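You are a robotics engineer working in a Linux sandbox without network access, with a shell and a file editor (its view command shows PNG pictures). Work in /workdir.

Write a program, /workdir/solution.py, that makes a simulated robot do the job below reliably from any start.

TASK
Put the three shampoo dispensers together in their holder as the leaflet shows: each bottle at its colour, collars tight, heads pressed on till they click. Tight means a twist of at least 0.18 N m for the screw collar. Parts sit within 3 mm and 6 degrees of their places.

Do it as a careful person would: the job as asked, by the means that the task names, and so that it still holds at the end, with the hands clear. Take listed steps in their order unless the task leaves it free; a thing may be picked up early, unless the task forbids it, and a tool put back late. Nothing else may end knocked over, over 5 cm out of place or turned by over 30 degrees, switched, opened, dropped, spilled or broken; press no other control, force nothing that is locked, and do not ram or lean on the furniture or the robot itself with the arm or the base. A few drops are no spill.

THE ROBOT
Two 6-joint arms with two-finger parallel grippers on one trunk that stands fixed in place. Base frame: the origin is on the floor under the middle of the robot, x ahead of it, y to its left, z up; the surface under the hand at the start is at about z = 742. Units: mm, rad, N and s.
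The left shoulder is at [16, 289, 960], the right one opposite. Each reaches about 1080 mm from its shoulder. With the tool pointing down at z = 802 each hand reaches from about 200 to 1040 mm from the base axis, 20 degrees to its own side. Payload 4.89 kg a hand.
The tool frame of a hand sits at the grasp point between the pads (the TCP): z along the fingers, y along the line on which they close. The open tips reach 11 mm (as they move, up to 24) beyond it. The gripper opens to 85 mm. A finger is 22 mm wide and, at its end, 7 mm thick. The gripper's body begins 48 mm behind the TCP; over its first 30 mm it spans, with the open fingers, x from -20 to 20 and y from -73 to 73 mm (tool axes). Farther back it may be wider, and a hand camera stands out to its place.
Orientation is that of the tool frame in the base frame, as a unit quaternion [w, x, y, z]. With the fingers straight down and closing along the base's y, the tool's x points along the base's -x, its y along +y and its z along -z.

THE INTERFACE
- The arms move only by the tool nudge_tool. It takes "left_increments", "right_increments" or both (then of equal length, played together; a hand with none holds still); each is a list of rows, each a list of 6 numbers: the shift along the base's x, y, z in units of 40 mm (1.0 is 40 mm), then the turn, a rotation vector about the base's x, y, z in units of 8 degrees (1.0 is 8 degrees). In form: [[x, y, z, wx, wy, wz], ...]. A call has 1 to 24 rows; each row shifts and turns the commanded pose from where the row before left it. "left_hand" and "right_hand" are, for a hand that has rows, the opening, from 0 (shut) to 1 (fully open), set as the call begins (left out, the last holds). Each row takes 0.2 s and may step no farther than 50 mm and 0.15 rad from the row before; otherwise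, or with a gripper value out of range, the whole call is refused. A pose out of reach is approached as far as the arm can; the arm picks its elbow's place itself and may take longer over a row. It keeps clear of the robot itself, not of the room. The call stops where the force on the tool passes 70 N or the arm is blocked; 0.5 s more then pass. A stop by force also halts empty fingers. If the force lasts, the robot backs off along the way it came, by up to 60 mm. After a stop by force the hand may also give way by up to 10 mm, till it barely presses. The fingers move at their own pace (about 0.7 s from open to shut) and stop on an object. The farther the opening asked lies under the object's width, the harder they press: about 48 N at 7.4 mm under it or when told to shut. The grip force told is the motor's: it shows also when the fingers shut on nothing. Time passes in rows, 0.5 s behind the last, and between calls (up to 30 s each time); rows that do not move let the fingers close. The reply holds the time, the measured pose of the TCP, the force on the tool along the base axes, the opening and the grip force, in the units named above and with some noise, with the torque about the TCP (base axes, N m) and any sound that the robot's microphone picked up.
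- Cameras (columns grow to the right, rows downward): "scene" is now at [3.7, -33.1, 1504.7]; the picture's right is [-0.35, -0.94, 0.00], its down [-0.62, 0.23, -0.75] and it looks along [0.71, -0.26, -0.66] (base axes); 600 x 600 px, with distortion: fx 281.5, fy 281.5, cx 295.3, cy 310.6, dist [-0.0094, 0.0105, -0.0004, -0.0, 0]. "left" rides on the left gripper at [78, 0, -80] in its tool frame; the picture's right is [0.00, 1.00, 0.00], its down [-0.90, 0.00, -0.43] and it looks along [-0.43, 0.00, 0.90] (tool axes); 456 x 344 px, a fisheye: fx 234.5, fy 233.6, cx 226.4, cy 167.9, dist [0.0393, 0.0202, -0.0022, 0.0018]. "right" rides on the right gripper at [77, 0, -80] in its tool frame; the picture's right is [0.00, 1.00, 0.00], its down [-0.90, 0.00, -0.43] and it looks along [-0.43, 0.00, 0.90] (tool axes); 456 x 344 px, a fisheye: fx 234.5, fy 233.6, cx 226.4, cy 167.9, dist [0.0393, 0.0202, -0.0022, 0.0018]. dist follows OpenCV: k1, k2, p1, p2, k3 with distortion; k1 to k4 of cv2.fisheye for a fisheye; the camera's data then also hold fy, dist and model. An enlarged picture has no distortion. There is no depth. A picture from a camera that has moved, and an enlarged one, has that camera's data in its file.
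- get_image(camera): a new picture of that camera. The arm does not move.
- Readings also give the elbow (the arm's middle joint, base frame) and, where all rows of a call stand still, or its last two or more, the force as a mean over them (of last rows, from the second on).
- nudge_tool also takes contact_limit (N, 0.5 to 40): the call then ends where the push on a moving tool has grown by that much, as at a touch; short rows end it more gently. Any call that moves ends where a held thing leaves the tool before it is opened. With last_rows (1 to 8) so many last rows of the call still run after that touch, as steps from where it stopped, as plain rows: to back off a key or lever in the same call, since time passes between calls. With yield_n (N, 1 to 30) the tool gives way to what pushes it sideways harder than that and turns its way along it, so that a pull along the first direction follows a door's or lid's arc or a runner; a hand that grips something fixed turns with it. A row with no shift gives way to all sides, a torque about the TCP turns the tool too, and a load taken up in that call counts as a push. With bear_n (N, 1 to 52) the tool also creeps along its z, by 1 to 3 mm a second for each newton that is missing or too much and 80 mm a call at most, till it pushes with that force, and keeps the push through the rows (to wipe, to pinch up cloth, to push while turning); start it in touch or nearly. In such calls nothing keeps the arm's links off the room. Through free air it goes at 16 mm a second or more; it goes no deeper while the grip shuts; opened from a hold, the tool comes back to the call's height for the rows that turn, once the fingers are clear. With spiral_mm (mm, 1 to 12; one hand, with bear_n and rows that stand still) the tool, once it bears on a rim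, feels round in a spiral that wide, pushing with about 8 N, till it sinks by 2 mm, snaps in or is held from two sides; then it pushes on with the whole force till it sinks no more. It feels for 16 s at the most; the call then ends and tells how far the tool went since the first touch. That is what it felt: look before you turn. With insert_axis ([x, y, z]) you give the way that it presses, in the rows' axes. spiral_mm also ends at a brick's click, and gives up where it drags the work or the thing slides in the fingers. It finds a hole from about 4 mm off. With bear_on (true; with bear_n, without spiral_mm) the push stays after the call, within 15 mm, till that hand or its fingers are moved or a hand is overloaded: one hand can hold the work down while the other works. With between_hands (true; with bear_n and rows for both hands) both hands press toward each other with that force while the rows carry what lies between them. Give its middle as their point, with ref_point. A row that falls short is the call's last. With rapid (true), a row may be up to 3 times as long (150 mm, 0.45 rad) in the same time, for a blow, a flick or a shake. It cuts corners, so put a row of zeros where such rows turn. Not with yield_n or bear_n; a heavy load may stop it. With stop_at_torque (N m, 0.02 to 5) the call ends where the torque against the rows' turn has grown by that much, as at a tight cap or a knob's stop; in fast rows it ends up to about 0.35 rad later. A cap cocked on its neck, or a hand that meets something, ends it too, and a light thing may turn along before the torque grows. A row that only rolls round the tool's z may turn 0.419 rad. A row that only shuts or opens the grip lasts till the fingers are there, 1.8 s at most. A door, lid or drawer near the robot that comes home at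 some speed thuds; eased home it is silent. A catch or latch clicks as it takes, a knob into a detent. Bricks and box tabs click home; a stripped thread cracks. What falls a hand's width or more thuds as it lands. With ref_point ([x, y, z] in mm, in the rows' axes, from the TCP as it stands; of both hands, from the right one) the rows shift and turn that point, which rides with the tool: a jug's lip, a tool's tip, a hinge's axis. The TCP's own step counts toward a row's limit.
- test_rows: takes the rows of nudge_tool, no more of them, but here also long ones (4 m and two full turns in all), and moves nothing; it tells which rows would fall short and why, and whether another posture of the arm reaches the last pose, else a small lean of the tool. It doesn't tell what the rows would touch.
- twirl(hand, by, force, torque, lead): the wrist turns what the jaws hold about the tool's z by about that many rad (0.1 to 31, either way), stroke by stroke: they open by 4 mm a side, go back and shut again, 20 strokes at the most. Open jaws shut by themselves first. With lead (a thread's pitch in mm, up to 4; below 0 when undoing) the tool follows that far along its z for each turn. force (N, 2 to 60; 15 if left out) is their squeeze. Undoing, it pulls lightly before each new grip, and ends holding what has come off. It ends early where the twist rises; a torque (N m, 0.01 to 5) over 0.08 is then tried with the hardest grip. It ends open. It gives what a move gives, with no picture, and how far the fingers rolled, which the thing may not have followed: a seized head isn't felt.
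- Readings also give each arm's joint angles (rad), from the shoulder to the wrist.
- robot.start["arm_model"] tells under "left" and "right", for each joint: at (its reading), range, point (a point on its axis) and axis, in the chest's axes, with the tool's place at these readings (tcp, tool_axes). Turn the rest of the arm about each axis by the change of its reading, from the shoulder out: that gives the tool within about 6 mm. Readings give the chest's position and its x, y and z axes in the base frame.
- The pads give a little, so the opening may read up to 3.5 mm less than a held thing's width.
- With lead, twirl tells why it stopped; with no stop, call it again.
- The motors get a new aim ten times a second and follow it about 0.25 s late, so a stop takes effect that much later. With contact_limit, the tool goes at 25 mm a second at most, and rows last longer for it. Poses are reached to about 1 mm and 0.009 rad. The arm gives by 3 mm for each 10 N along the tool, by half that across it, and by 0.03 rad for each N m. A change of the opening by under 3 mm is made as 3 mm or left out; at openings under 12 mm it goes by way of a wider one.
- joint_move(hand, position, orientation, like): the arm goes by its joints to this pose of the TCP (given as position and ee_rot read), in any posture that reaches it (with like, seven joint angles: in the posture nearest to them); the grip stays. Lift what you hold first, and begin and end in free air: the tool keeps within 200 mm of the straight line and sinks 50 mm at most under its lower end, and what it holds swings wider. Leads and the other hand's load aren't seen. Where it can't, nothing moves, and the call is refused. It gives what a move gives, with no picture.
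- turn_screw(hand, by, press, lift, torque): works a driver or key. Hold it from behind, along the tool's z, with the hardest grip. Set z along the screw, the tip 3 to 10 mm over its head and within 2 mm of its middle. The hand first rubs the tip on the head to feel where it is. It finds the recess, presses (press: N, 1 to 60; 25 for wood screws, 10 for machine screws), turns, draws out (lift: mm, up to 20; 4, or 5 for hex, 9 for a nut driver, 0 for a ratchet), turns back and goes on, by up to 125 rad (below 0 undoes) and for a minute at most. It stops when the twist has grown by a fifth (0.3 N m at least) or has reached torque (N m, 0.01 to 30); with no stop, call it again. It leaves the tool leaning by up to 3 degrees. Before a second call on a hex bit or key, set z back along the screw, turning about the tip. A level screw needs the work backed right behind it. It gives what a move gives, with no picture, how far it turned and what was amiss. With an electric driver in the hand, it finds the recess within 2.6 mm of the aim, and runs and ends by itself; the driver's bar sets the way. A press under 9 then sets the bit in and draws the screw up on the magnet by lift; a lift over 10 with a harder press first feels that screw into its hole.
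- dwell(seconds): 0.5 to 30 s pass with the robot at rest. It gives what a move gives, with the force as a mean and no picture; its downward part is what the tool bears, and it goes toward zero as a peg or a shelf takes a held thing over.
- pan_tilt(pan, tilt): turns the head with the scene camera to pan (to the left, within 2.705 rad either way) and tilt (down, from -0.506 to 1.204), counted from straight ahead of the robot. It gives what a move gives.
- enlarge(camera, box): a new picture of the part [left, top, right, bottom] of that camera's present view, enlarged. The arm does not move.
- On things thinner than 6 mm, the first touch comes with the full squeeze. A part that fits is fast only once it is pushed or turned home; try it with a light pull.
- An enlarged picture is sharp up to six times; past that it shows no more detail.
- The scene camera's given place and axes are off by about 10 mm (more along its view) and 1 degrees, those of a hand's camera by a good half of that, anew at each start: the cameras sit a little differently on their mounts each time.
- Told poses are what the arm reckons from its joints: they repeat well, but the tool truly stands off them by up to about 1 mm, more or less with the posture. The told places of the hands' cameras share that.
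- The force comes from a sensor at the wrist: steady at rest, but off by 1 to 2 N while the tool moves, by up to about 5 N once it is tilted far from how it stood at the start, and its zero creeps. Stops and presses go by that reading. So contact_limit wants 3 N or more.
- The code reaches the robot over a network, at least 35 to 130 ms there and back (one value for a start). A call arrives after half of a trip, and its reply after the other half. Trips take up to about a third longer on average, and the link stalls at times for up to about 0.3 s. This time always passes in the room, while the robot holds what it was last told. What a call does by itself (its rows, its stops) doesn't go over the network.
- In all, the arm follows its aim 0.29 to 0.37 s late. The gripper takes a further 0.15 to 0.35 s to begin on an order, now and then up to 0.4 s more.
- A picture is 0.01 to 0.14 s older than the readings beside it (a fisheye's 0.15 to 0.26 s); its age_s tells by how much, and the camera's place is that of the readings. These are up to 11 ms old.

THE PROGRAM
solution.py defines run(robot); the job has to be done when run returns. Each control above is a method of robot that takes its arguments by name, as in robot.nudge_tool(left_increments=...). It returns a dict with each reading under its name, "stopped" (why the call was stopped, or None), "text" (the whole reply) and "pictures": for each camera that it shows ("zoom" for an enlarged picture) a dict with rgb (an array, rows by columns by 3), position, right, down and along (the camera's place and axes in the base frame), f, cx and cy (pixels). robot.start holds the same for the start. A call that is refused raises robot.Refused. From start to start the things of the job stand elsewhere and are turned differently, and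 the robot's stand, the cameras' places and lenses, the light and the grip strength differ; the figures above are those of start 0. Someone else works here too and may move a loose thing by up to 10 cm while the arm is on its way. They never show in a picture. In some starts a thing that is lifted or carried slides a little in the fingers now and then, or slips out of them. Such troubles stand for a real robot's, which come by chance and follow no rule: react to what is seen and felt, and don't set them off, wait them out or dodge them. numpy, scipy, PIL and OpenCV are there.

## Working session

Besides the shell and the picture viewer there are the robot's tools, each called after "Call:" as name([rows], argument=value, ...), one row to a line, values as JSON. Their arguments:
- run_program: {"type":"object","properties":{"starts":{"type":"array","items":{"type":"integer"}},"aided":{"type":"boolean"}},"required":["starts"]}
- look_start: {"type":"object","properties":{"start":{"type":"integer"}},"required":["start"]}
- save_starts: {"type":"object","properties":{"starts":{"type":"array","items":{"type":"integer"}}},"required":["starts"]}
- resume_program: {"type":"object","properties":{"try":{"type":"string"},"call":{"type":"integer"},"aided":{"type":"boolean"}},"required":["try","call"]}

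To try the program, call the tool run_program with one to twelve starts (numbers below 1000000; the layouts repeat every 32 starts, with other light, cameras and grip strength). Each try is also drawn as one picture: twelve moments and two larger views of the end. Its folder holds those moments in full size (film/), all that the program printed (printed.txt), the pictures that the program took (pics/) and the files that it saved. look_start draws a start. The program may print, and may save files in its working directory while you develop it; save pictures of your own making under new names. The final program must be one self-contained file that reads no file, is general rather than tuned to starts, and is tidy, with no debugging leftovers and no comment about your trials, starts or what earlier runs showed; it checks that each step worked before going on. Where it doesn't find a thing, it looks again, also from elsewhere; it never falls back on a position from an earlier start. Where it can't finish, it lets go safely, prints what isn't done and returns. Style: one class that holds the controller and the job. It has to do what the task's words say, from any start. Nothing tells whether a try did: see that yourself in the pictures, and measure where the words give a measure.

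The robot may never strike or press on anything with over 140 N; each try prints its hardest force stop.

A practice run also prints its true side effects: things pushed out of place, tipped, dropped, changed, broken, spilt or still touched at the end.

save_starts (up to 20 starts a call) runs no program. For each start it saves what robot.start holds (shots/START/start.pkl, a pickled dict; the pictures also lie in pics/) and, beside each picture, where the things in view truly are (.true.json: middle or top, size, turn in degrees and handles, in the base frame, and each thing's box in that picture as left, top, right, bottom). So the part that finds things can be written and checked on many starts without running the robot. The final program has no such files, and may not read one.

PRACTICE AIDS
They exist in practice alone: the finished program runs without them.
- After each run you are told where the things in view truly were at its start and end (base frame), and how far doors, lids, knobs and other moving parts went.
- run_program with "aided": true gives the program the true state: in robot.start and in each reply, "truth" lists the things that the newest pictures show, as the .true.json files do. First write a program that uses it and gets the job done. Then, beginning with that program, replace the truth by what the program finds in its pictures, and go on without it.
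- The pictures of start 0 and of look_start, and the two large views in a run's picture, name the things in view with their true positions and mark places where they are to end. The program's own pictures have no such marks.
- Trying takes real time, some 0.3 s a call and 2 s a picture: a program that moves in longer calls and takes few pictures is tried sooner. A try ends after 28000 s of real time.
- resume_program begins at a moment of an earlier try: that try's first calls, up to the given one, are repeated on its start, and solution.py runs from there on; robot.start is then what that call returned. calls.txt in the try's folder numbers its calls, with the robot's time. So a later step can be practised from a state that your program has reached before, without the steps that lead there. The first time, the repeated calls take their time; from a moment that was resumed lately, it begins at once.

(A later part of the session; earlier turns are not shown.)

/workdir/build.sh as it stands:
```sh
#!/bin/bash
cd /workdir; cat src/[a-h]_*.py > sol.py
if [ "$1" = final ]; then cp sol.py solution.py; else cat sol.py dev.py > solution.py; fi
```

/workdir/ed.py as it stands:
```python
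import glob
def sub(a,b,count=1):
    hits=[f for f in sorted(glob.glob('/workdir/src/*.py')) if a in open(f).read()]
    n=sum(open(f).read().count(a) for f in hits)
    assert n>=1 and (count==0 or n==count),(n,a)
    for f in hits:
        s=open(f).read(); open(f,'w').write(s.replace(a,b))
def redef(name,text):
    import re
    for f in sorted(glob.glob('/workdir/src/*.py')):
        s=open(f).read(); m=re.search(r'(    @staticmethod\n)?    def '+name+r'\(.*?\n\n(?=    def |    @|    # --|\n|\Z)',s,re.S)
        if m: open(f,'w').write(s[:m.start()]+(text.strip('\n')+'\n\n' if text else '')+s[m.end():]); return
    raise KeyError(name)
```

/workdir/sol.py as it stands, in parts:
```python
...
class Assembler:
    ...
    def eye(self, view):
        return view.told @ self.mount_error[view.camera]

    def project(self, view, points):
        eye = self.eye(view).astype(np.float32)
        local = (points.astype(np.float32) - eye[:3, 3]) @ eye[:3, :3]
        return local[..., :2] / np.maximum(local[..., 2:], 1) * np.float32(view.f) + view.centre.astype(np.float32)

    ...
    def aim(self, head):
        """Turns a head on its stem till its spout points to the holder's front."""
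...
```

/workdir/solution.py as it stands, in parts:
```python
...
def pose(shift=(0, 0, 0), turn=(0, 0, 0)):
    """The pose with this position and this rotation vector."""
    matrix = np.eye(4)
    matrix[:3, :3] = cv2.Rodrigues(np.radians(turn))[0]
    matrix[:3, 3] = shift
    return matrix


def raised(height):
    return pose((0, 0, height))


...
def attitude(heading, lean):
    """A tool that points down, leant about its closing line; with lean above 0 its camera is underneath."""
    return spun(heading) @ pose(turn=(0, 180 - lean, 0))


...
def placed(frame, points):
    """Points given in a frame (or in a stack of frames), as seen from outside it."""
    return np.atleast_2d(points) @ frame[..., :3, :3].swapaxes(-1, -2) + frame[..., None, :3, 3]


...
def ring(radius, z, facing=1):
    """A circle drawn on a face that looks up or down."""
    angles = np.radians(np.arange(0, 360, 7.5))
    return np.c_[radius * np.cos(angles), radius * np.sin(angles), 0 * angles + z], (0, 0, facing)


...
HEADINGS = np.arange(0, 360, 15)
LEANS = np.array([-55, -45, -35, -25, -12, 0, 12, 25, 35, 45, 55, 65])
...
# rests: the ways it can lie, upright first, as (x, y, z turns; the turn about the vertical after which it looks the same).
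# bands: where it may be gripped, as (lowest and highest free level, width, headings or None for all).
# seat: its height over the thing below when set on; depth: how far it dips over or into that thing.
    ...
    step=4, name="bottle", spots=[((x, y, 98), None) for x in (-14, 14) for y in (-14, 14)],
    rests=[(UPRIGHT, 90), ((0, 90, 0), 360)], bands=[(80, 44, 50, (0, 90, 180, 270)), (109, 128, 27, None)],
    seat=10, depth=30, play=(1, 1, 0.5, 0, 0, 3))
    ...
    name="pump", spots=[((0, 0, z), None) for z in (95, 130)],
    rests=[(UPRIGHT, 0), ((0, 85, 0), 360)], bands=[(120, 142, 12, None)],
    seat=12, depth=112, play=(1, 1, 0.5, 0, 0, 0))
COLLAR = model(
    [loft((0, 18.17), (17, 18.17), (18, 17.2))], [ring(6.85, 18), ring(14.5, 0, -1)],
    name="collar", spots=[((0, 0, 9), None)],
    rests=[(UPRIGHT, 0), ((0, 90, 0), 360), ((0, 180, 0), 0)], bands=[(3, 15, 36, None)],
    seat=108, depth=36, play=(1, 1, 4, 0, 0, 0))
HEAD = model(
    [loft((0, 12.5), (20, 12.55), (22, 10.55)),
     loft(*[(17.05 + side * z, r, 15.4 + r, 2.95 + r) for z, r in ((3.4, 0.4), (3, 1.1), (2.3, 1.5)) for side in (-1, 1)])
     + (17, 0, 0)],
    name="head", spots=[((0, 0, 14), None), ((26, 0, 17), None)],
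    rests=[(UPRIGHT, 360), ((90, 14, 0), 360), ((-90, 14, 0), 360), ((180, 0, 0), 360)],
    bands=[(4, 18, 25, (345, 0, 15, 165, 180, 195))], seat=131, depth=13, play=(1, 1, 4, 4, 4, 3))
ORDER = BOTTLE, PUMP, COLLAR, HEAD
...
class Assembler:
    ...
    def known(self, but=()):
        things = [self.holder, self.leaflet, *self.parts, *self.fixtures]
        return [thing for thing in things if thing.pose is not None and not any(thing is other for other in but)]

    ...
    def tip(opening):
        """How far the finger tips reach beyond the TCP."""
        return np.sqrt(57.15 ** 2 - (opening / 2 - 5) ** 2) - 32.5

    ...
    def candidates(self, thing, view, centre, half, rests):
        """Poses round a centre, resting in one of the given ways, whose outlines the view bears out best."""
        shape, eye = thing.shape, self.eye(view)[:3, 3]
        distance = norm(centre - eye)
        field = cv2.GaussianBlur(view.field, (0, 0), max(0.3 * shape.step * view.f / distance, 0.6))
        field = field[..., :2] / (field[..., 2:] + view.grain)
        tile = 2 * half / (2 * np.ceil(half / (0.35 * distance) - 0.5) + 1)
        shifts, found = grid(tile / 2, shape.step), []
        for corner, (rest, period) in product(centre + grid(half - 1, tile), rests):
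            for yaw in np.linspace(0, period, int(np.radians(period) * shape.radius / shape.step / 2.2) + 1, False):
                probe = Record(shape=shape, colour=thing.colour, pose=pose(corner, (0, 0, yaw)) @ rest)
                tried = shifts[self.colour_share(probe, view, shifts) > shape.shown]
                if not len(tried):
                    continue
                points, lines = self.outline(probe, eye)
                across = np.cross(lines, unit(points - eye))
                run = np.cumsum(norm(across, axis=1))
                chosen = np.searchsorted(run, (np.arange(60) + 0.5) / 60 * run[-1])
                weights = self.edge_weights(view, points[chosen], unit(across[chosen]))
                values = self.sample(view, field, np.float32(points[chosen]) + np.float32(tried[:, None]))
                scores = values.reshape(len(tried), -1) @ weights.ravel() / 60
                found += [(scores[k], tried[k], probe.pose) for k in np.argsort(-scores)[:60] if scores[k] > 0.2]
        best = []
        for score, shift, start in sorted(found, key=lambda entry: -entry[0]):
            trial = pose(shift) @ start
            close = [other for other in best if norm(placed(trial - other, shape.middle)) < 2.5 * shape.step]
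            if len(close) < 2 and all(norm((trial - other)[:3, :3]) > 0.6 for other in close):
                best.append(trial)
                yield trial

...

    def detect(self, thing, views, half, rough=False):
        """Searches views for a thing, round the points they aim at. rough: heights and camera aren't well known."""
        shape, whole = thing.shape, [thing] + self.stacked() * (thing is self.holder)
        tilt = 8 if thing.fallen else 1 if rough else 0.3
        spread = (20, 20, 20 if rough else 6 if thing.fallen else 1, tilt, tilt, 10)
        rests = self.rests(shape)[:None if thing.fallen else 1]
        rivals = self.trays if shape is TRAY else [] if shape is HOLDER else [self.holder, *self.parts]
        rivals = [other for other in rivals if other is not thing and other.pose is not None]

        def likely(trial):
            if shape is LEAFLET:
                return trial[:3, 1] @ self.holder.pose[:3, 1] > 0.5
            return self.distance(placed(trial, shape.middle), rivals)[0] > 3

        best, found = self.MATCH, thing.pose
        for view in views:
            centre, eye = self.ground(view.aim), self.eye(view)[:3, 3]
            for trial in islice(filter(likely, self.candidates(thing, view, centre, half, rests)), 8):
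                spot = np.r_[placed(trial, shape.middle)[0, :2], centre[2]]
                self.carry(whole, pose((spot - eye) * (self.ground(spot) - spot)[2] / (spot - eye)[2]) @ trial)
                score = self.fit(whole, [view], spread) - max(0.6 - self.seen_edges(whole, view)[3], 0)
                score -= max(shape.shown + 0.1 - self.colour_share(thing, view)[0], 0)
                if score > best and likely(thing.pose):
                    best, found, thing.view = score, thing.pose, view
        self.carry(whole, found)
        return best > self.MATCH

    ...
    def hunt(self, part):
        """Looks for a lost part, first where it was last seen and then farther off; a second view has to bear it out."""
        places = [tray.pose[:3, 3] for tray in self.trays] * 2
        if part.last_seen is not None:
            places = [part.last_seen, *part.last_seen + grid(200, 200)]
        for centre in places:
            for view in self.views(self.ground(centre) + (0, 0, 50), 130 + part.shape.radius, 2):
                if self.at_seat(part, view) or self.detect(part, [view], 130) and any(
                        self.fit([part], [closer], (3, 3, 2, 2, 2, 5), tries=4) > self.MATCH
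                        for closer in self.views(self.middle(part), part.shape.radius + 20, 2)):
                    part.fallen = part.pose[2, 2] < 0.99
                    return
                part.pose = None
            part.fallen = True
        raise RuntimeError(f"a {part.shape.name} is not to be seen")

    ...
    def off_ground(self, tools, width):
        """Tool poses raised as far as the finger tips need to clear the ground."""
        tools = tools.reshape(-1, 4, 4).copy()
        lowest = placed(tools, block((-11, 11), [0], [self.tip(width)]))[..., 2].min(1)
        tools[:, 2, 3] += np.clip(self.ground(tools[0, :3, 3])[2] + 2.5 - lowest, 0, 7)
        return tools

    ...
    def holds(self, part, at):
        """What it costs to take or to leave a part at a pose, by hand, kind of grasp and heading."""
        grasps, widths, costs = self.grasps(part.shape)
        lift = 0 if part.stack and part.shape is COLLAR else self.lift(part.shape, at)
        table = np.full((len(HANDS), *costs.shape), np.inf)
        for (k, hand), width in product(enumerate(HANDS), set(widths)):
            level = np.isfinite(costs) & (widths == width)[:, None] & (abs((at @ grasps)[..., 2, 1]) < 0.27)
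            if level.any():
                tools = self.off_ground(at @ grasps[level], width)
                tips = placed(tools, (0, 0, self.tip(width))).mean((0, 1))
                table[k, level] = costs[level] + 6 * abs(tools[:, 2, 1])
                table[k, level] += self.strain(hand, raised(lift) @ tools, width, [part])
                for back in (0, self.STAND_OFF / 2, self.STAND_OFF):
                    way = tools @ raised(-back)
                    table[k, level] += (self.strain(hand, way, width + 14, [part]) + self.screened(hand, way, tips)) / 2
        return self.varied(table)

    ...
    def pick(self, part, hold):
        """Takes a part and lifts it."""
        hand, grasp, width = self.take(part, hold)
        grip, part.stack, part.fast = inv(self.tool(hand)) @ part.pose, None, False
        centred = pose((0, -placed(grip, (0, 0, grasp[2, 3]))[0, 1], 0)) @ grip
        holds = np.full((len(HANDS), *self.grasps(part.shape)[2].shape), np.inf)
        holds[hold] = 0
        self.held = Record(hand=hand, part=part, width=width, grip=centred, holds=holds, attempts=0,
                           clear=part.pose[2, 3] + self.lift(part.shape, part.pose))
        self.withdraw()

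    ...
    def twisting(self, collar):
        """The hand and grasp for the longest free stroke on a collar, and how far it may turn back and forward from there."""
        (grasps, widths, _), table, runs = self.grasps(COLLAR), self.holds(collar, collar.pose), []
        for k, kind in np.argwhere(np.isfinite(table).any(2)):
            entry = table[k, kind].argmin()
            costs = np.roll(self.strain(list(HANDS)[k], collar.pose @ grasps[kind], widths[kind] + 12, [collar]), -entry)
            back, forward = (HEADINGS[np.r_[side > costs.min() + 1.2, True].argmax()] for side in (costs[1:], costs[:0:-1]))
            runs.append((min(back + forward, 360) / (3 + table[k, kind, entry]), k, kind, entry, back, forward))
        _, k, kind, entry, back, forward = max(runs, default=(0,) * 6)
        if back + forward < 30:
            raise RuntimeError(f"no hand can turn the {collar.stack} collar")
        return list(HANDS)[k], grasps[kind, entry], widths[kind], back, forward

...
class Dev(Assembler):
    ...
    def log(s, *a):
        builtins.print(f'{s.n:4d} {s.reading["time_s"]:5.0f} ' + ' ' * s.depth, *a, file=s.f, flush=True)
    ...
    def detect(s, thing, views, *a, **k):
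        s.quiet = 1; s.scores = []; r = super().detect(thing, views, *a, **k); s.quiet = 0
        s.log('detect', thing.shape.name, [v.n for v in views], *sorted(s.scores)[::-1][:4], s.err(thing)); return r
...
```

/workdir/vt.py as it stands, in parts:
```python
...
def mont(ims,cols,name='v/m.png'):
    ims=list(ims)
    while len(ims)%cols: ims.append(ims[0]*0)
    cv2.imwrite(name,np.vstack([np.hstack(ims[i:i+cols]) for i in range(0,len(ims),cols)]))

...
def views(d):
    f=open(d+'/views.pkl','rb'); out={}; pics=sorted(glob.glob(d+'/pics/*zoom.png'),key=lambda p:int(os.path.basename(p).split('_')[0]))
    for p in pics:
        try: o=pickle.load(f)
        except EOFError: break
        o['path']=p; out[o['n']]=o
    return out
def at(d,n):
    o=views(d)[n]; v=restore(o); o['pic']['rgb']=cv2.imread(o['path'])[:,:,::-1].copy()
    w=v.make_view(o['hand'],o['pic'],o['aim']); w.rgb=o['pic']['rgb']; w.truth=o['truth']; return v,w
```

```bash
cd /workdir && for s in 6 7 8 9 11 13 17 19; do echo == $s; n=$(grep -an "FAULT drop head" runs/025_start$s/log.txt | cut -d: -f1); tail -n +$n runs/025_start$s/log.txt | grep -a "FAULT\|detect\|fit head\|TROUBLE\|> " | head -9 | sed 's/  */ /g' | cut -c1-210; done
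```

```text
== 6
 488 889 !! FAULT drop head 21
 491 893 !! TROUBLE a head slipped out of the fingers
 491 893 > hunt head [1194s cpu 87]
 493 896 fit head 1 [493] 0.00 share 0.00 moved [0. 0. 0.] [0. 0. 0.] [763.6 52.4 902.6] yaw 23.3 tilt 0.0 ERR [-31.7 74.5 0.6] true yaw 114.0 tilt 0
 493 896 detect head [493] .87 .68 .42 .40 [840.2 286.7 760.8] yaw 2.8 tilt 174.7 ERR [-0.3 0.2 8.1] true yaw 95.0 tilt 0
 495 902 fit head 1 [495] 0.35 share 1.00 moved [0. 0. 0.] [0. 0. 0.] [840.2 286.7 760.8] yaw 2.8 tilt 174.7 ERR [-0.3 0.2 8.1] true yaw 95.0 tilt 0
 497 905 fit head 1 [497] 0.46 share 1.00 moved [0. 0. 0.] [0. 0. 0.] [840.2 286.7 760.8] yaw 2.8 tilt 174.7 ERR [-0.3 0.2 8.1] true yaw 95.0 tilt 0
 499 908 fit head 1 [499] 0.00 share 0.00 moved [0. 0. 0.] [0. 0. 0.] [763.6 52.4 902.6] yaw 23.3 tilt 0.0 ERR [-31.7 74.5 0.6] true yaw 114.0 tilt 0
 499 908 detect head [499] .76 .70 .43 .38 [840.1 285.2 753.7] yaw 18.7 tilt 178.8 ERR [-1. 1.6 0.8] true yaw 95.0 tilt 0
== 7
 453 867 !! FAULT drop head 56
 456 872 !! TROUBLE a head slipped out of the fingers
 456 872 > hunt head [1175s cpu 87]
 458 874 fit head 1 [458] 0.00 share 0.00 moved [0. 0. 0.] [0. 0. 0.] [817.3 -14.6 904.2] yaw 11.7 tilt 0.0 ERR [-17.4 79.6 0.2] true yaw 102.0 tilt 1
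 458 874 fit head 1 [458] 0.00 share 0.00 moved [0. 0. 0.] [0. 0. 0.] [800.4 65.9 904.1] yaw 11.7 tilt 0.0 ERR [-34.3 160. 0.1] true yaw 102.0 tilt 1
 458 874 detect head [458] .77 .58 .51 .49 [840.9 245.1 758.4] yaw -80.1 tilt 93.7 ERR [-0.4 0.1 1.6] true yaw -79.0 tilt 90
 460 879 fit head 1 [460] 0.88 share 1.00 moved [ 0.1 0. -0.9] [-2.2 3.2 1. ] [841. 245.1 757.5] yaw -80.0 tilt 90.1 ERR [-0.2 0.1 0.9] true yaw -79.0 tilt 90
 460 879 > install [1184s cpu 90]
 460 879 > pick head [1184s cpu 91]
== 8
 475 877 !! FAULT drop head 27
 478 881 !! TROUBLE a head slipped out of the fingers
 478 881 > hunt head [1178s cpu 86]
 480 886 fit head 1 [480] 0.00 share 0.00 moved [0. 0. 0.] [0. 0. 0.] [819.6 68.2 894.7] yaw -0.5 tilt 0.0 ERR [ 0.1 83.1 -0.3] true yaw 89.0 tilt 1
 480 886 detect head [480] .91 .69 .38 .34 [864.5 218.8 749.9] yaw 7.2 tilt 175.3 ERR [-0.1 0.1 3.7] true yaw 98.0 tilt 0
 482 892 fit head 1 [482] 0.68 share 1.00 moved [-1. 0.2 -4.4] [ 5. -0.4 0.3] [863.5 219. 745.5] yaw 7.5 tilt 179.6 ERR [-1.1 0.4 -0.5] true yaw 98.0 tilt 0
 482 892 > install [1189s cpu 89]
 482 892 > stopover head [1189s cpu 90]
 482 892 !! TROUBLE no hand can take a head from where it is
== 9
 357 733 !! FAULT drop head 22
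 360 738 !! TROUBLE a head slipped out of the fingers
 360 738 > hunt head [964s cpu 72]
 362 741 fit head 1 [362] 0.00 share 0.00 moved [0. 0. 0.] [0. 0. 0.] [818.7 195.2 896.2] yaw 171.5 tilt 0.0 ERR [124.3 268.7 148.2] true yaw -106.0 tilt 0
 362 741 fit head 1 [362] 0.00 share 0.00 moved [0. 0. 0.] [0. 0. 0.] [806.7 114.3 896.3] yaw 171.5 tilt 0.0 ERR [112.3 187.8 148.3] true yaw -106.0 tilt 0
 362 741 fit head 1 [362] 0.00 share 0.00 moved [0. 0. 0.] [0. 0. 0.] [794.1 32.5 896.3] yaw 171.5 tilt 0.0 ERR [ 99.8 106. 148.3] true yaw -106.0 tilt 0
 362 741 detect head [362] .92 .69 .46 .42 [694.5 -75.2 749.1] yaw 163.0 tilt 173.8 ERR [ 0.4 -0.1 0.9] true yaw -106.0 tilt 0
 364 746 fit head 1 [364] 0.63 share 1.00 moved [-0.7 -0.4 -2.4] [-6. 2.4 3.2] [693.8 -75.6 746.7] yaw 166.3 tilt 179.6 ERR [-0.4 -1.1 -1.4] true yaw -106.0 tilt 0
 364 746 > install [973s cpu 75]
== 11
 462 917 !! FAULT drop head 66
 465 923 !! TROUBLE a head slipped out of the fingers
 465 923 > hunt head [1205s cpu 86]
 467 925 fit head 1 [467] 0.00 share 0.00 moved [0. 0. 0.] [0. 0. 0.] [869.2 111.2 906.7] yaw 177.2 tilt 0.0 ERR [ 91.7 297.7 148.7] true yaw -94.0 tilt 0
 467 925 fit head 1 [467] 0.00 share 0.00 moved [0. 0. 0.] [0. 0. 0.] [865.2 29.6 906.7] yaw 177.2 tilt 0.0 ERR [ 87.7 216.1 148.7] true yaw -94.0 tilt 0
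 467 925 fit head 1 [467] 0.00 share 0.00 moved [0. 0. 0.] [0. 0. 0.] [861. -52.4 906.8] yaw 177.2 tilt 0.0 ERR [ 83.5 134.1 148.8] true yaw -94.0 tilt 0
 467 925 detect head [467] .91 .63 .36 .20 [ 817.7 -335.7 758.8] yaw -4.1 tilt 178.9 ERR [-0.8 -0.5 1. ] true yaw -94.0 tilt 180
 469 932 fit head 1 [469] 0.95 share 1.00 moved [ 0.4 -0. -0.2] [ 0.9 0.9 -0.3] [ 818.2 -335.8 758.6] yaw -4.5 tilt 179.7 ERR [-0.4 -0.6 0.6] true yaw -94.0 tilt 180
 469 932 > install [1217s cpu 90]
== 13
 360 754 !! FAULT drop head 54
 363 759 !! TROUBLE a head slipped out of the fingers
 363 759 > hunt head [987s cpu 77]
 365 763 fit head 1 [365] 0.00 share 0.00 moved [0. 0. 0.] [0. 0. 0.] [790.7 -65.1 912.6] yaw -16.1 tilt 0.0 ERR [ -62.2 -316. 148.6] true yaw 101.0 tilt 0
 365 763 fit head 1 [365] 0.00 share 0.00 moved [0. 0. 0.] [0. 0. 0.] [813.3 13. 912.6] yaw -16.1 tilt 0.0 ERR [ -39.6 -237.9 148.6] true yaw 101.0 tilt 0
 365 763 fit head 1 [365] 0.00 share 0.00 moved [0. 0. 0.] [0. 0. 0.] [835.9 92.4 912.7] yaw -16.1 tilt 0.0 ERR [ -17. -158.5 148.7] true yaw 101.0 tilt 0
 365 763 detect head [365] .82 .48 .48 .40 [824.3 347.7 766.7] yaw 68.4 tilt 93.2 ERR [1.1 0.2 1.3] true yaw -113.0 tilt 90
 367 769 fit head 1 [367] 0.86 share 1.00 moved [-0.7 0.1 -0.6] [ 0.9 3.1 -1.5] [823.7 347.8 766.1] yaw 67.6 tilt 90.0 ERR [0.5 0.2 0.6] true yaw -113.0 tilt 90
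 367 769 > install [997s cpu 80]
== 17
 693 1258 !! FAULT drop head 35
 696 1263 !! TROUBLE a head slipped out of the fingers
 696 1263 > hunt head [1619s cpu 129]
 698 1268 fit head 1 [698] 0.00 share 0.00 moved [0. 0. 0.] [0. 0. 0.] [831.9 0.6 913.1] yaw 6.9 tilt 0.0 ERR [-10.7 80.9 -0.9] true yaw 97.0 tilt 1
 698 1268 detect head [698] .94 .71 .60 .41 [914.2 221. 766.4] yaw -7.6 tilt 174.3 ERR [ 0.6 -0.4 2.2] true yaw 82.0 tilt 0
 700 1273 fit head 1 [700] 0.65 share 1.00 moved [-0.8 -0.8 -2.8] [-3. 4.2 11.7] [913.4 220.2 763.6] yaw 4.2 tilt 179.3 ERR [-0.1 1. -1.4] true yaw 82.0 tilt 0
 700 1273 > install [1629s cpu 132]
 700 1273 > stopover head [1629s cpu 132]
 700 1273 !! TROUBLE no hand can take a head from where it is
== 19
 467 892 !! FAULT drop head 33
 470 896 !! TROUBLE a head slipped out of the fingers
 470 896 > hunt head [1192s cpu 83]
 472 899 fit head 1 [472] 0.00 share 0.00 moved [0. 0. 0.] [0. 0. 0.] [815.6 -94.2 906. ] yaw 169.1 tilt 0.0 ERR [-15.8 -80.3 0. ] true yaw -101.0 tilt 0
 472 899 detect head [472] .94 .71 .45 .42 [ 727.3 -298.3 759.2] yaw 172.6 tilt 174.4 ERR [-0.1 0.1 3. ] true yaw -97.0 tilt 0
 474 904 fit head 1 [474] 0.70 share 1.00 moved [ 0.8 -1. -3.3] [ -3.5 -3.6 -10. ] [ 728. -299.3 755.9] yaw 162.5 tilt 179.3 ERR [ 1. 0.9 -1. ] true yaw -97.0 tilt 0
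 474 904 > install [1203s cpu 87]
 474 904 > stopover head [1203s cpu 87]
 474 904 !! TROUBLE no hand can take a head from where it is
```

```bash
cd /workdir && for d in runs/0{0,1,2}*; do case $d in runs/025*) continue;; esac; [ -f $d/log.txt ] && grep -a "TROUBLE.*slipped" $d/log.txt | sed "s|^|$d |; s/  */ /g"; done | head -40; ls -d runs/* | wc -l; for s in 7 13; do n=$(grep -an "FAULT drop head" runs/025_start$s/log.txt | cut -d: -f1); tail -n +$n runs/025_start$s/log.txt | grep -a "FAULT\|detect\|fit head\|TROUBLE\|> " | sed -n 8,24p | sed 's/  */ /g' | cut -c1-180; done
```

```text
runs/020_start33 55 123 !! TROUBLE a bottle slipped out of the fingers
runs/020_start36 70 155 !! TROUBLE a bottle slipped out of the fingers
runs/020_start37 53 109 !! TROUBLE a bottle slipped out of the fingers
runs/022_start48 88 190 !! TROUBLE a bottle slipped out of the fingers
88
 460 879 > install [1184s cpu 90]
 460 879 > pick head [1184s cpu 91]
 463 887 fit head 1 [463] 0.86 share 1.00 moved [ 0.1 -0.2 -0.1] [ 0. 0. -0.2] [842.5 354.5 755.5] yaw 11.8 tilt 0.0 ERR [-0.3 -0.3 0.5] true yaw 102.0 tilt 0
 466 891 fit head 1 [466] 0.82 share 1.00 moved [-0.3 0.1 0. ] [ 0. -0. -0.] [842.2 354.6 755.5] yaw 11.8 tilt 0.0 ERR [-0.5 -0.2 0.5] true yaw 102.0 tilt 0
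 468 896 > put yellow [1197s cpu 91]
 470 899 fit head 1 [470] 0.73 share 0.40 moved [0.2 0.2 0.1] [-0. 0. -0.6] [800.5 65.8 956.2] yaw 11.3 tilt 0.0 ERR [-0.2 -0.2 0.2] true yaw 102.0 tilt 0
 470 899 fit head 1 [470] 0.76 share 0.42 moved [ 0.4 0.1 -0.8] [0. 0.5 2.2] [800.9 65.8 955.4] yaw 13.5 tilt 0.5 ERR [ 0.2 0.3 -0.6] true yaw 102.0 tilt 0
 479 913 fit head 1 [479] 0.74 share 1.00 moved [-0.1 -0.3 -0.2] [ 0.1 -0.2 -0. ] [800.1 65.7 910.5] yaw 11.7 tilt 0.2 ERR [ 0.4 -0.2 0.5] true yaw 102.0 tilt 0
 479 913 > press head [1226s cpu 93]
 481 915 fit head 1 [481] 0.72 share 0.88 moved [-0.1 -0.3 -0. ] [-0.4 0.1 0.1] [800.1 65.8 910.3] yaw 11.9 tilt 0.4 ERR [ 0.4 -0.1 0.2] true yaw 102.0 tilt 0
 501 939 fit head 1 [501] 0.80 share 0.92 moved [-0.1 -0.1 -0.5] [ 0.6 -0.4 0.5] [800. 65.7 903.1] yaw 12.3 tilt 0.3 ERR [ 0.3 -0.1 -0.9] true yaw 103.0 tilt 1
 501 939 > install [1278s cpu 95]
 501 939 > stopover head [1278s cpu 95]
 501 939 !! TROUBLE no hand can take a head from where it is
 501 939 > install [1281s cpu 98]
 501 939 > stopover head [1281s cpu 98]
 501 939 !! TROUBLE no hand can take a head from where it is
 367 769 fit head 1 [367] 0.86 share 1.00 moved [-0.7 0.1 -0.6] [ 0.9 3.1 -1.5] [823.7 347.8 766.1] yaw 67.6 tilt 90.0 ERR [0.5 0.2 0.6] true yaw -113.0 tilt 90
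 367 769 > install [997s cpu 80]
 367 769 > pick head [998s cpu 81]
 369 774 fit head 1 [369] 0.88 share 1.00 moved [-0.1 -1.6 -0.5] [0.1 0. 1.1] [852.7 246. 763.8] yaw 11.1 tilt 0.1 ERR [ 0. 0. -0.2] true yaw 101.0 tilt 0
 372 778 fit head 1 [372] 0.85 share 1.00 moved [-0.4 -0.4 -0. ] [0. 0. 0.1] [852.3 245.6 763.8] yaw 11.1 tilt 0.1 ERR [-0.4 -0.3 -0.2] true yaw 101.0 tilt 0
 374 783 !! FAULT skew 12
 374 783 > put blue [1010s cpu 81]
 376 786 fit head 1 [376] 0.76 share 0.46 moved [ 0.1 -0.7 0.2] [0. 0. 1.1] [813.5 12.3 964.8] yaw -2.9 tilt 0.2 ERR [-0. -0.2 -0.3] true yaw 86.0 tilt 0
 376 786 fit head 1 [376] 0.80 share 0.46 moved [ 0.4 -0.2 -0.7] [ 0.2 0.4 -0.3] [813.9 12.2 964.1] yaw -3.2 tilt 0.6 ERR [ 0.4 -0.4 -1. ] true yaw 86.0 tilt 0
 383 797 fit head 1 [383] 0.75 share 1.00 moved [-0.3 0.3 0.7] [ 0.1 -0.3 -1.1] [813.3 13.6 918.6] yaw -5.2 tilt 0.4 ERR [-0.3 -0.4 -0.3] true yaw 85.0 tilt 1
 383 797 > aim head [1038s cpu 83]
 385 799 fit head 1 [385] 0.85 share 1.00 moved [ 0. 0.7 -0.4] [-0.3 -0.2 0.3] [813.6 14. 918.2] yaw -4.9 tilt 0.3 ERR [ 0.1 0.1 -0.8] true yaw 85.0 tilt 1
 388 803 fit head 1 [388] 0.82 share 1.00 moved [ 0.3 -0.5 -0.3] [0. 0.1 0.1] [813.9 13.5 917.9] yaw -4.8 tilt 0.2 ERR [ 0.4 -0.4 -1.1] true yaw 85.0 tilt 1
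 393 811 fit head 1 [393] 0.85 share 1.00 moved [-0.1 0.1 0.3] [-0.3 -0.2 0.3] [813.8 13.7 918.2] yaw -15.9 tilt 0.5 ERR [-0.1 -0.2 -0.7] true yaw 74.0 tilt 1
 393 811 > press head [1055s cpu 84]
 395 813 fit head 1 [395] 0.84 share 0.97 moved [-0. 0.1 -0. ] [-0.1 0.1 0. ] [813.9 14. 918.1] yaw -15.8 tilt 0.7 ERR [-0. 0.1 -0.8] true yaw 74.0 tilt 1
 415 836 fit head 1 [415] 0.88 share 1.00 moved [ 0.1 -0.3 -0.1] [0.5 0.3 0.1] [813.9 13.6 912.2] yaw -15.7 tilt 0.2 ERR [ 0.1 -0.2 -0.8] true yaw 74.0 tilt 0
```

```bash
cd /workdir && for s in 6 7 8 9 11 13 17 19; do echo == $s;  for w in pump collar; do n=$(grep -an "FAULT drop $w" runs/025_start$s/log.txt | cut -d: -f1); [ -n "$n" ] && tail -n +$n runs/025_start$s/log.txt | grep -a "FAULT\|detect\|fit $w\|TROUBLE\|> " | grep -av "share 0.00\|slipped\|hunt" | head -3 | sed 's/  */ /g' | cut -c1-190; done; done
```

```text
== 6
 120 226 !! FAULT drop pump 69
 127 243 detect pump [127] .83 .50 .43 .39 [670.9 334.2 816.9] yaw 0.0 tilt 0.5 ERR [0.9 1.2 2.9] true yaw 123.0 tilt 0
 129 248 fit pump 1 [129] 0.82 share 0.93 moved [ 1. -1.3 -0.5] [ 0.3 -0.3 -0.2] [671.9 332.9 816.4] yaw -0.2 tilt 0.5 ERR [ 1.9 -0.1 2.4] true yaw 123.0 tilt 0
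 329 624 !! FAULT drop collar 29
 334 631 detect collar [334] .75 .70 .53 .43 [781.9 198.2 751. ] yaw 0.3 tilt 4.3 ERR [ 1.9 0.2 -0. ] true yaw -77.0 tilt 0
 336 634 fit collar 1 [336] 0.70 share 1.00 moved [-1. -0.5 0.6] [ 1.1 3.7 -0.2] [780.8 197.7 751.6] yaw 0.1 tilt 0.5 ERR [ 0.8 -0.3 0.6] true yaw -77.0 tilt 0
== 7
 105 215 !! FAULT drop pump 66
 111 231 fit pump 1 [111] 0.32 share 0.37 moved [0. 0. 0.] [0. 0. 0.] [800.1 65.6 834.6] yaw 11.6 tilt 0.0 ERR [ 83.1 -109.4 18.6] true yaw 102.0 tilt 0
 111 231 detect pump [111] .80 .38 .35 .35 [701.7 249.5 818.3] yaw -0.1 tilt 0.3 ERR [0.7 1.5 2.3] true yaw 93.0 tilt 0
 169 338 !! FAULT drop collar 18
 174 345 detect collar [174] .73 .46 .42 .41 [769.7 339.3 754.1] yaw -0.2 tilt 1.9 ERR [0.7 0.3 1.1] true yaw -79.0 tilt 0
 176 348 fit collar 1 [176] 0.86 share 1.00 moved [-0.3 -0.1 -0.5] [ 0.8 -1.7 -0.5] [769.4 339.3 753.5] yaw -0.7 tilt 0.2 ERR [0.4 0.3 0.5] true yaw -79.0 tilt 0
== 8
 302 582 !! FAULT drop collar 29
 307 589 detect collar [307] .79 .57 .46 .46 [794.5 203.8 733.3] yaw 1.1 tilt 3.2 ERR [ 1.5 1.8 -10.7] true yaw -79.0 tilt 0
 309 592 fit collar 1 [309] 0.21 share 1.00 moved [0. 0. 0.] [0. 0. 0.] [794.5 203.8 733.3] yaw 1.1 tilt 3.2 ERR [ 1.5 1.8 -10.7] true yaw -79.0 tilt 0
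== 9
 226 467 !! FAULT drop collar 24
 231 473 detect collar [231] .73 .51 .47 .41 [764. -91.6 746. ] yaw 0.1 tilt 1.8 ERR [ 0. -0.6 -0. ] true yaw 79.0 tilt 0
 233 476 fit collar 1 [233] 0.82 share 1.00 moved [-0.1 -0.2 0.4] [-1.3 -1.4 0. ] [763.9 -91.9 746.4] yaw 0.1 tilt 0.3 ERR [-0.1 -0.9 0.4] true yaw 79.0 tilt 0
== 11
 135 279 !! FAULT drop pump 30
 140 288 fit pump 1 [140] 0.00 share 0.04 moved [0. 0. 0.] [0. 0. 0.] [864.2 29.4 837.2] yaw 177.2 tilt 0.0 ERR [ 4.2 82.4 0.2] true yaw -96.0 tilt 0
 140 288 detect pump [140] .78 .45 .42 .37 [ 937. -198.2 822.6] yaw -0.1 tilt 0.7 ERR [ 0. -1.2 3.6] true yaw -99.0 tilt 0
 183 375 !! FAULT drop collar 52
 188 383 fit collar 1 [188] 0.36 share 0.55 moved [0. 0. 0.] [0. 0. 0.] [860.3 -52.9 881.7] yaw 177.2 tilt 0.0 ERR [ 7.3 139.1 125.7] true yaw 89.0 tilt 0
 188 383 detect collar [188] .62 .48 .42 .33 [ 852.2 -192.7 762.2] yaw 0.0 tilt 1.5 ERR [-0.8 -0.7 6.2] true yaw 89.0 tilt 0
== 13
 124 259 !! FAULT drop pump 17
 129 266 detect pump [129] .83 .53 .43 .43 [682.1 290.8 826.5] yaw 0.0 tilt 0.6 ERR [0.1 0.8 1.5] true yaw 94.0 tilt 0
 131 271 fit pump 1 [131] 0.84 share 0.94 moved [ 0. -0.7 0.1] [ 0.3 0. -0. ] [682.1 290. 826.6] yaw -0.0 tilt 0.5 ERR [0.1 0. 1.6] true yaw 94.0 tilt 0
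 169 340 !! FAULT drop collar 66
 174 347 fit collar 1 [174] 0.44 share 0.15 moved [0. 0. 0.] [0. 0. 0.] [835.9 92.9 887.4] yaw -16.2 tilt 0.0 ERR [ 57.9 -139.1 125.4] true yaw -77.0 tilt 0
 174 347 detect collar [174] .79 .59 .57 .48 [779. 233.3 763.9] yaw 0.0 tilt 2.0 ERR [1. 1.3 1.9] true yaw -77.0 tilt 0
== 17
 105 207 !! FAULT drop pump 20
 111 222 fit pump 1 [111] 0.42 share 0.23 moved [0. 0. 0.] [0. 0. 0.] [832.1 -1.2 843.6] yaw 6.9 tilt 0.0 ERR [ 78.1 -151.2 17.6] true yaw 89.0 tilt 0
 111 222 detect pump [111] .79 .43 .25 .23 [756.6 225.1 828.7] yaw -0.5 tilt 0.2 ERR [0.6 1.1 2.7] true yaw 93.0 tilt 0
 237 464 !! FAULT drop collar 66
 242 472 detect collar [242] .58 .58 .42 .41 [866.9 333. 770.2] yaw -179.6 tilt 176.4 ERR [-0.1 -4. 1.2] true yaw 44.0 tilt 158
 244 475 fit collar 1 [244] 0.37 share 1.00 moved [0. 0. 0.] [0. 0. 0.] [866.9 333. 770.2] yaw -179.6 tilt 176.4 ERR [-0.1 -4. 1.2] true yaw 44.0 tilt 158
== 19
 307 613 !! FAULT drop collar 24
 312 620 fit collar 1 [312] 0.44 share 0.48 moved [0. 0. 0.] [0. 0. 0.] [816.6 -94. 881. ] yaw 169.2 tilt 0.0 ERR [-14.4 -80. 9. ] true yaw 81.0 tilt 0
 312 620 detect collar [312] .80 .63 .52 .51 [ 806.2 -227.5 758.6] yaw -0.1 tilt 0.6 ERR [0.2 0.5 3.6] true yaw 85.0 tilt 0
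```

```bash
cd /workdir && cat vt.py; ls runs/025_start11/pics | tail -8
```

```text
import pickle,sys,time,json
from sol import *
np.set_printoptions(precision=2,suppress=True,linewidth=200)
def V():
    return Assembler(Record(start=pickle.load(open('/workdir/shots/0/start.pkl','rb'))))
def mkview(v,o):
    h=o['hand']
    if h!='scene': v.reading.update({h+'_position':o['pos'],h+'_ee_rot':Rotation.from_matrix(o['R']).as_quat(scalar_first=True),h+'_gripper_width':o['w']})
    w=v.make_view(h,o['pic'],o.get('aim')); w.rgb=o['pic']['rgb']; return w
def thing(t):
    n=t['name']
    sh={'bottle holder':HOLDER,'dip pump':PUMP,'screw collar':COLLAR,'pump head':HEAD,'bottle tray':TRAY,'pump tray':TRAY,'dispenser leaflet':LEAFLET}.get(n,BOTTLE if n.endswith('pump bottle') else None)
    if not sh: return None
    T=pose([*t['centre'][:2],t['foot_top_z'][0]],(0,0,t['yaw']))
    if sh is HEAD: T=T@spun(-90)@pose((-10.5,0,0))
    return Assembler.new(sh,n.split()[0] if sh is BOTTLE else 'white' if sh.name in('pump','head') else 'black',T)
def draw(v,w,things,k=2):
    im=cv2.resize(w.rgb[:,:,::-1],None,fx=k,fy=k,interpolation=cv2.INTER_CUBIC)
    for t in things:
        if t.pose is None: continue
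        P,A,L,sh=v.seen_edges([t],w)
        if not len(P): continue
        off,sure,_=v.match(w,P,A,0.2)
        for u,s in zip((v.project(w,P)+.5)*k-.5,sure): cv2.circle(im,(int(u[0]*16),int(u[1]*16)),12,(0,255,0) if s>.5 else (0,0,255),-1,cv2.LINE_AA,4)
    return im
def mont(ims,cols,name='v/m.png'):
    ims=list(ims)
    while len(ims)%cols: ims.append(ims[0]*0)
    cv2.imwrite(name,np.vstack([np.hstack(ims[i:i+cols]) for i in range(0,len(ims),cols)]))

import glob,os,sol
def restore(st,v=None):
    v=v or V(); v.reading.update(st['reading']); v.table=st['table']; v.mount_error=dict(st['err'])
    fixed=[v.holder,v.leaflet,*v.trays,*v.parts]
    for t,(n,c,P,stack,fallen) in zip(fixed,st['things']): t.pose,t.stack,t.fallen=P,stack,fallen
    v.fixtures=[v.new(getattr(sol,n),at=P) for n,c,P,_,_ in st['things'][len(fixed):]]
    if st.get('held'): h,i,g=st['held']; v.held=Record(hand=h,part=v.parts[i],grip=g)
    v.active=st.get('active')
    return v
def state(d,n): return restore(pickle.load(open(f'{d}/state{n}.pkl','rb')))
def views(d):
    f=open(d+'/views.pkl','rb'); out={}; pics=sorted(glob.glob(d+'/pics/*zoom.png'),key=lambda p:int(os.path.basename(p).split('_')[0]))
    for p in pics:
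        try: o=pickle.load(f)
        except EOFError: break
        o['path']=p; out[o['n']]=o
    return out
def at(d,n):
    o=views(d)[n]; v=restore(o); o['pic']['rgb']=cv2.imread(o['path'])[:,:,::-1].copy()
    w=v.make_view(o['hand'],o['pic'],o['aim']); w.rgb=o['pic']['rgb']; w.truth=o['truth']; return v,w
580_zoom.json
580_zoom.png
587_zoom.json
587_zoom.png
589_zoom.json
589_zoom.png
609_zoom.json
609_zoom.png
```

```bash
cd /workdir && python - <<'EOF'
from vt import *
ims=[]
for s,n in [(11,467),(11,469),(8,480),(8,482),(7,460),(13,367),(17,244),(17,700)]:
    v,w=at(f'runs/025_start{s}',n); im=w.rgb[:,:,::-1]
    if n in(467,480):
        h=im.shape[0]; t=[x for x in w.truth if x['name']=='pump head']; t=min(t,key=lambda x:norm(np.array(x['centre'])[:2]-w.aim[:2]) if s==8 else -x['tilt']); u=v.project(w,np.array([t['centre']]))[0].astype(int); im=im[u[1]-50:u[1]+50,u[0]-50:u[0]+50]
    print(im.shape, v.eye(w)[:3,2]); ims.append(cv2.resize(im,(300,300),interpolation=cv2.INTER_CUBIC))
mont(ims,4)
EOF
```

```text
(100, 100, 3) [ 0.21 -0.1  -0.97]
(456, 456, 3) [-0.04  0.16 -0.99]
(100, 100, 3) [-0.07 -0.22 -0.97]
(456, 456, 3) [ 0.23  0.24 -0.94]
(456, 456, 3) [-0.38 -0.21 -0.9 ]
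(456, 456, 3) [-0.01  0.44 -0.9 ]
(456, 456, 3) [-0.11 -0.2  -0.97]
(456, 456, 3) [ 0.16  0.3  -0.94]
```

View /workdir/v/m.png

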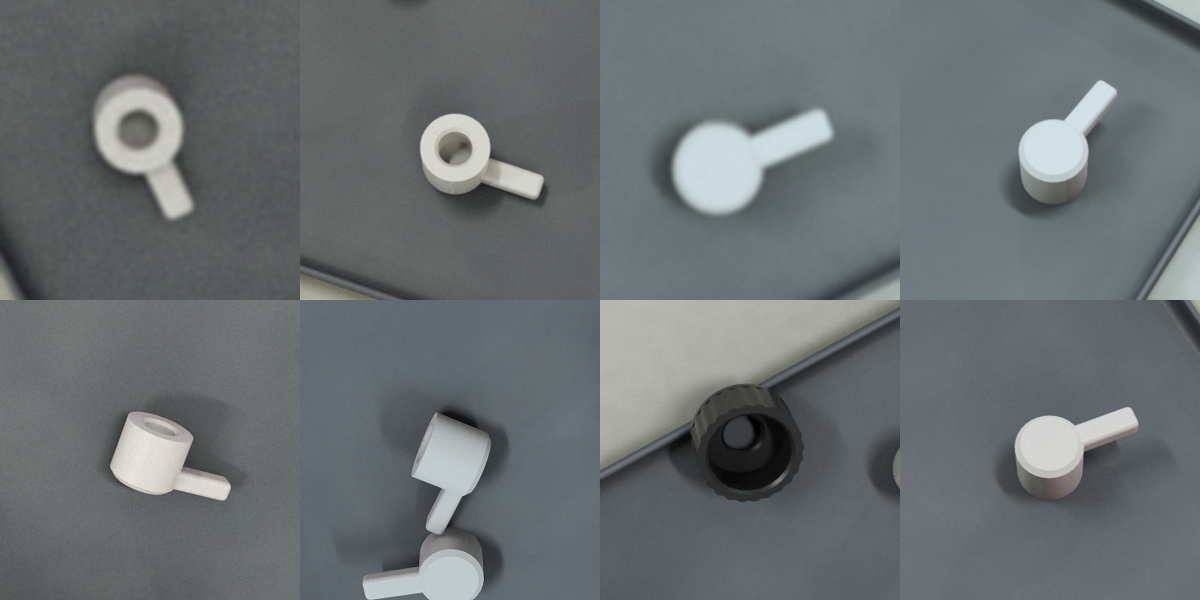

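```bash
cd /workdir && python - <<'EOF'
from ed import *
sub('''     + (17, 0, 0)],
    name="head"''','''     + (17, 0, 0)], [ring(6.3, 0, -1)],
    name="head"''')
sub('''# bands: where it may be gripped, as (lowest and highest free level, width, headings or None for all).''',
    '''# bands: where it may be gripped, as (lowest and highest free level, width, its middle's x, headings).''')
sub('''bands=[(80, 44, 50, (0, 90, 180, 270)), (109, 128, 27, None)],''','''
    bands=[(80, 44, 50, 0, (0, 90, 180, 270)), (109, 128, 27, 0, HEADINGS)],''')
sub('''360)], \n    bands''','''360)],\n    bands''')
sub('bands=[(120, 142, 12, None)]','bands=[(120, 142, 12, 0, HEADINGS)]')
sub('bands=[(3, 15, 36, None)]','bands=[(3, 15, 36, 0, HEADINGS)]')
sub('''bands=[(4, 18, 25, (345, 0, 15, 165, 180, 195))], seat=131''','''bands=[(4, 18, 25, 0, (345, 0, 15, 165, 180, 195)), (4, 19.5, 46, 10.8, (75, 105, 255, 285))],
    seat=131''')
redef('grasps','''
    def grasps(self, part):
        """Tool poses that grip a part, in its own frame, by kind and heading; each kind's width; their costs."""
        tools, widths, costs = [], [], []
        for rank, (low, high, width, middle, headings) in enumerate(part.shape.bands):
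            allowed = np.isin(HEADINGS, headings) & (part.fallen or not middle)
            for lean in np.r_[LEANS, LEANS + 180, -90, 90]:
                sin, cos = np.sin(np.radians(lean)), np.cos(np.radians(lean))
                tips = (11 * sin, 0, low + 11 * abs(sin) if cos > 0 else high - 11 * abs(sin))
                tool = pose(tips) @ attitude(0, lean) @ raised(-self.tip(width))
                tools.append([pose((middle, 0, 0), (0, 0, a)) @ tool for a in HEADINGS])
                widths.append(width)
                costs.append(np.where(allowed, rank + 2 * abs(sin), np.inf))
        return np.array(tools), np.array(widths), np.array(costs)
''')
sub('self.grasps(part.shape)','self.grasps(part)',0)
sub('self.grasps(COLLAR)','self.grasps(collar)')
sub('+ 2.5 - lowest, 0, 7)','+ 2.5 - lowest, 0, 9)')
sub('''        centred = pose((0, -placed(grip, (0, 0, grasp[2, 3]))[0, 1], 0)) @ grip''','''        centred = pose((0, placed(inv(grasp) - grip, (0, 0, grasp[2, 3]))[0, 1], 0)) @ grip''')
sub('''    def detect(self, thing, views, half, rough=False):
        """Searches views for a thing, round the points they aim at. rough: heights and camera aren't well known."""''','''    def detect(self, thing, views, half, rough=False, witnesses=()):
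        """Searches views for a thing, round the points they aim at.

        rough: heights and camera aren't well known. witnesses: further views that have to bear a find out.
        """''')
sub('score = self.fit(whole, [view], spread) - max(','score = self.fit(whole, [view, *witnesses], spread) - max(')
sub('''islice(filter(likely, self.candidates(thing, view, centre, half, rests)), 8):''','''islice(filter(likely, self.candidates(thing, view, centre, half, rests)), 4 + 4 * len(rests)):''')
sub('if len(close) < 2 and all(','if len(close) <= len(rests) and all(')
sub('''                        self.fit([part], [closer], (3, 3, 2, 2, 2, 5), tries=4) > self.MATCH
''','''                        self.detect(part, [closer], 20, witnesses=[view])
''')
EOF
./build.sh; export OMP_NUM_THREADS=1 OPENBLAS_NUM_THREADS=1; cat > t_hunt.py <<'EOF'
from vt import *
import solution,re
def err(v,t,w):
    m=v.middle(t)+(t.pose[:3,0]*10.5 if t.shape is HEAD else 0); T=[x for x in w.truth if x['name'].endswith(t.shape.name)]; x=min(T,key=lambda x:norm(m-x['centre']))
    return f"tilt {np.degrees(np.arccos(t.pose[2,2])):.0f}/{x['tilt']} err {(m-x['centre']).round(1)}"
for d in sorted(glob.glob(sys.argv[1])):
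    L=open(d+'/log.txt').read().split('\n'); Vs=views(d); ns=sorted(Vs)
    for l in L:
        if '> hunt' in l:
            n0=int(l.split()[0]); name=l.split()[4]; a,b=[n for n in ns if n>n0][:2]
            v,w=at(d,a); _,w2=at(d,b); p=[p for p in v.parts if p.shape.name==name and p.pose is None][0]; t=time.time()
            sc=[]; f=v.fit
            def fit(*a,**k): r=f(*a,**k); sc.append((round(float(r),2),int(np.degrees(np.arccos(min(1,a[0][0].pose[2,2])))))); return r
            v.fit=fit
            ok=v.detect(p,[w],130); s=f'{d[-7:]} {name} {a} {ok} '+(err(v,p,w) if ok else ''); sc.clear()
            if ok: ok=v.detect(p,[w2],20,witnesses=[w]); s+=f' | {ok} '+err(v,p,w2)
            print(s,sorted(sc)[::-1][:4],f'{time.time()-t:.1f}s')
EOF
python t_hunt.py 'runs/025*'
```

```text
start11 bottle 90 True tilt 0/0 err [ 0.3 -0.6 -1.2] | True tilt 0/0 err [-0.3 -0.2  0.4] [(0.77, 0), (0.77, 0), (0.4, 0), (0.21, 90)] 1.8s
start11 pump 140 True tilt 1/0 err [ 0.  -1.2  3.6] | True tilt 0/0 err [ 0.3 -0.2 -0.3] [(0.71, 0)] 2.4s
start11 collar 188 True tilt 2/0 err [-0.8 -0.7  6.2] | True tilt 0/0 err [ 0.7 -0.5  0.7] [(0.65, 0), (0.42, 180), (0.23, 180), (0.23, 90)] 1.4s
start11 head 467 True tilt 179/180 err [-0.6 -0.6  0.3] | True tilt 180/180 err [-0.4 -0.4 -0.2] [(0.88, 179), (0.69, 179), (0.66, 179), (0.66, 179)] 4.6s
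start13 pump 129 True tilt 1/0 err [0.1 0.8 1.5] | True tilt 0/0 err [0.2 0.3 0.3] [(0.8, 0), (0.22, 0), (0.19, 85), (0.16, 85)] 2.8s
start13 collar 174 True tilt 2/0 err [1.  1.3 1.9] | True tilt 0/0 err [ 0.7  0.4 -0.1] [(0.78, 0), (0.5, 180), (0.24, 90), (0.22, 0)] 1.4s
start13 head 365 True tilt 93/90 err [1.1 0.3 1.9] | True tilt 90/90 err [0.6 0.2 0.6] [(0.79, 89), (0.59, 89), (0.5, 90), (0.41, 90)] 4.5s
start17 pump 111 True tilt 0/0 err [0.6 1.1 2.7] | True tilt 0/0 err [ 0.2 -0.3 -1.3] [(0.73, 0), (0.11, 85), (0.06, 85)] 2.6s
start17 collar 172 True tilt 0/0 err [ 0.  -0.9 -0.8] | True tilt 0/0 err [ 0.1 -1.  -0.1] [(0.77, 0), (0.2, 0), (0.16, 0), (0.15, 0)] 0.4s
start17 collar 242 True tilt 176/158 err [-0.1 -4.   1.2] | False tilt 176/158 err [-0.1 -4.   1.2] [(0.46, 180), (0.43, 0), (0.32, 90), (0.24, 90)] 1.4s
start17 collar 426 True tilt 90/158 err [-185.9  238.9    3.2] | False tilt 90/158 err [-185.9  238.9    3.2] [(0.4, 90), (0.37, 90), (0.36, 90), (0.36, 90)] 1.1s
start17 head 698 True tilt 174/0 err [ 0.7 -0.3  2. ] | True tilt 0/0 err [ 0.2 -0.6 -1.1] [(0.79, 0), (0.58, 0), (0.57, 0), (0.55, 0)] 4.6s
start19 collar 312 True tilt 1/0 err [0.2 0.5 3.6] | True tilt 0/0 err [0.  0.1 1.5] [(0.8, 0), (0.53, 179), (0.28, 90), (0.24, 180)] 1.5s
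start19 head 472 True tilt 174/0 err [-0.1  0.1  3. ] | True tilt 0/0 err [ 0.3 -0.2 -0.9] [(0.82, 0), (0.63, 0), (0.59, 0), (0.59, 0)] 4.6s
_start6 pump 127 True tilt 0/0 err [0.9 1.2 2.9] | True tilt 0/0 err [1.  0.5 1.7] [(0.57, 0), (0.16, 85), (0.13, 85)] 2.6s
_start6 collar 334 True tilt 4/0 err [ 1.9  0.2 -0. ] | True tilt 0/0 err [1.  0.1 1.7] [(0.71, 0), (0.47, 180), (0.28, 90), (0.26, 90)] 1.3s
_start6 head 493 True tilt 175/0 err [-0.3  0.1  7.6] | True tilt 0/0 err [ 0.2 -0.5  0.4] [(0.78, 0), (0.58, 0), (0.56, 0), (0.55, 0)] 4.6s
_start7 pump 111 True tilt 0/0 err [0.7 1.5 2.3] | True tilt 0/0 err [ 0.1  0.2 -0.4] [(0.76, 0), (0.28, 0), (0.05, 85)] 2.7s
_start7 collar 174 True tilt 2/0 err [0.7 0.3 1.1] | True tilt 0/0 err [0.5 0.2 0.5] [(0.78, 0), (0.49, 180), (0.29, 90), (0.25, 90)] 1.3s
_start7 head 458 True tilt 94/90 err [-0.4  0.1  1.6] | True tilt 90/90 err [-0.4 -0.   0.4] [(0.77, 90), (0.55, 90), (0.48, 90), (0.35, 90)] 4.6s
_start8 collar 307 True tilt 3/0 err [  1.5   1.8 -10.7] | True tilt 0/0 err [-0.1  0.3 -0. ] [(0.68, 0), (0.39, 180), (0.26, 180), (0.23, 90)] 1.4s
_start8 collar 320 True tilt 0/0 err [-1.3  0.1 -0.7] | True tilt 0/0 err [-0.9  0.6 -0.4] [(0.67, 0), (0.23, 0), (0.17, 0), (0.15, 0)] 0.5s
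_start8 head 480 True tilt 175/0 err [-0.1  0.1  3.4] | True tilt 0/0 err [-1.   0.5  1.1] [(0.73, 0), (0.55, 0), (0.54, 0), (0.52, 0)] 4.6s
_start9 collar 216 True tilt 0/0 err [ 0.4 -0.7 -0.8] | True tilt 0/0 err [ 1.  -0.5  0. ] [(0.72, 0), (0.24, 0), (0.21, 0)] 0.4s
_start9 collar 231 True tilt 2/0 err [ 0.  -0.6 -0. ] | True tilt 0/0 err [-0.1 -0.8  0.4] [(0.77, 0), (0.47, 180), (0.28, 90), (0.24, 90)] 1.4s
_start9 head 362 True tilt 174/0 err [ 0.4 -0.1  0.8] | True tilt 2/0 err [ 0.  -0.4  0.4] [(0.71, 2), (0.53, 3), (0.5, 0), (0.48, 0)] 4.5s
```

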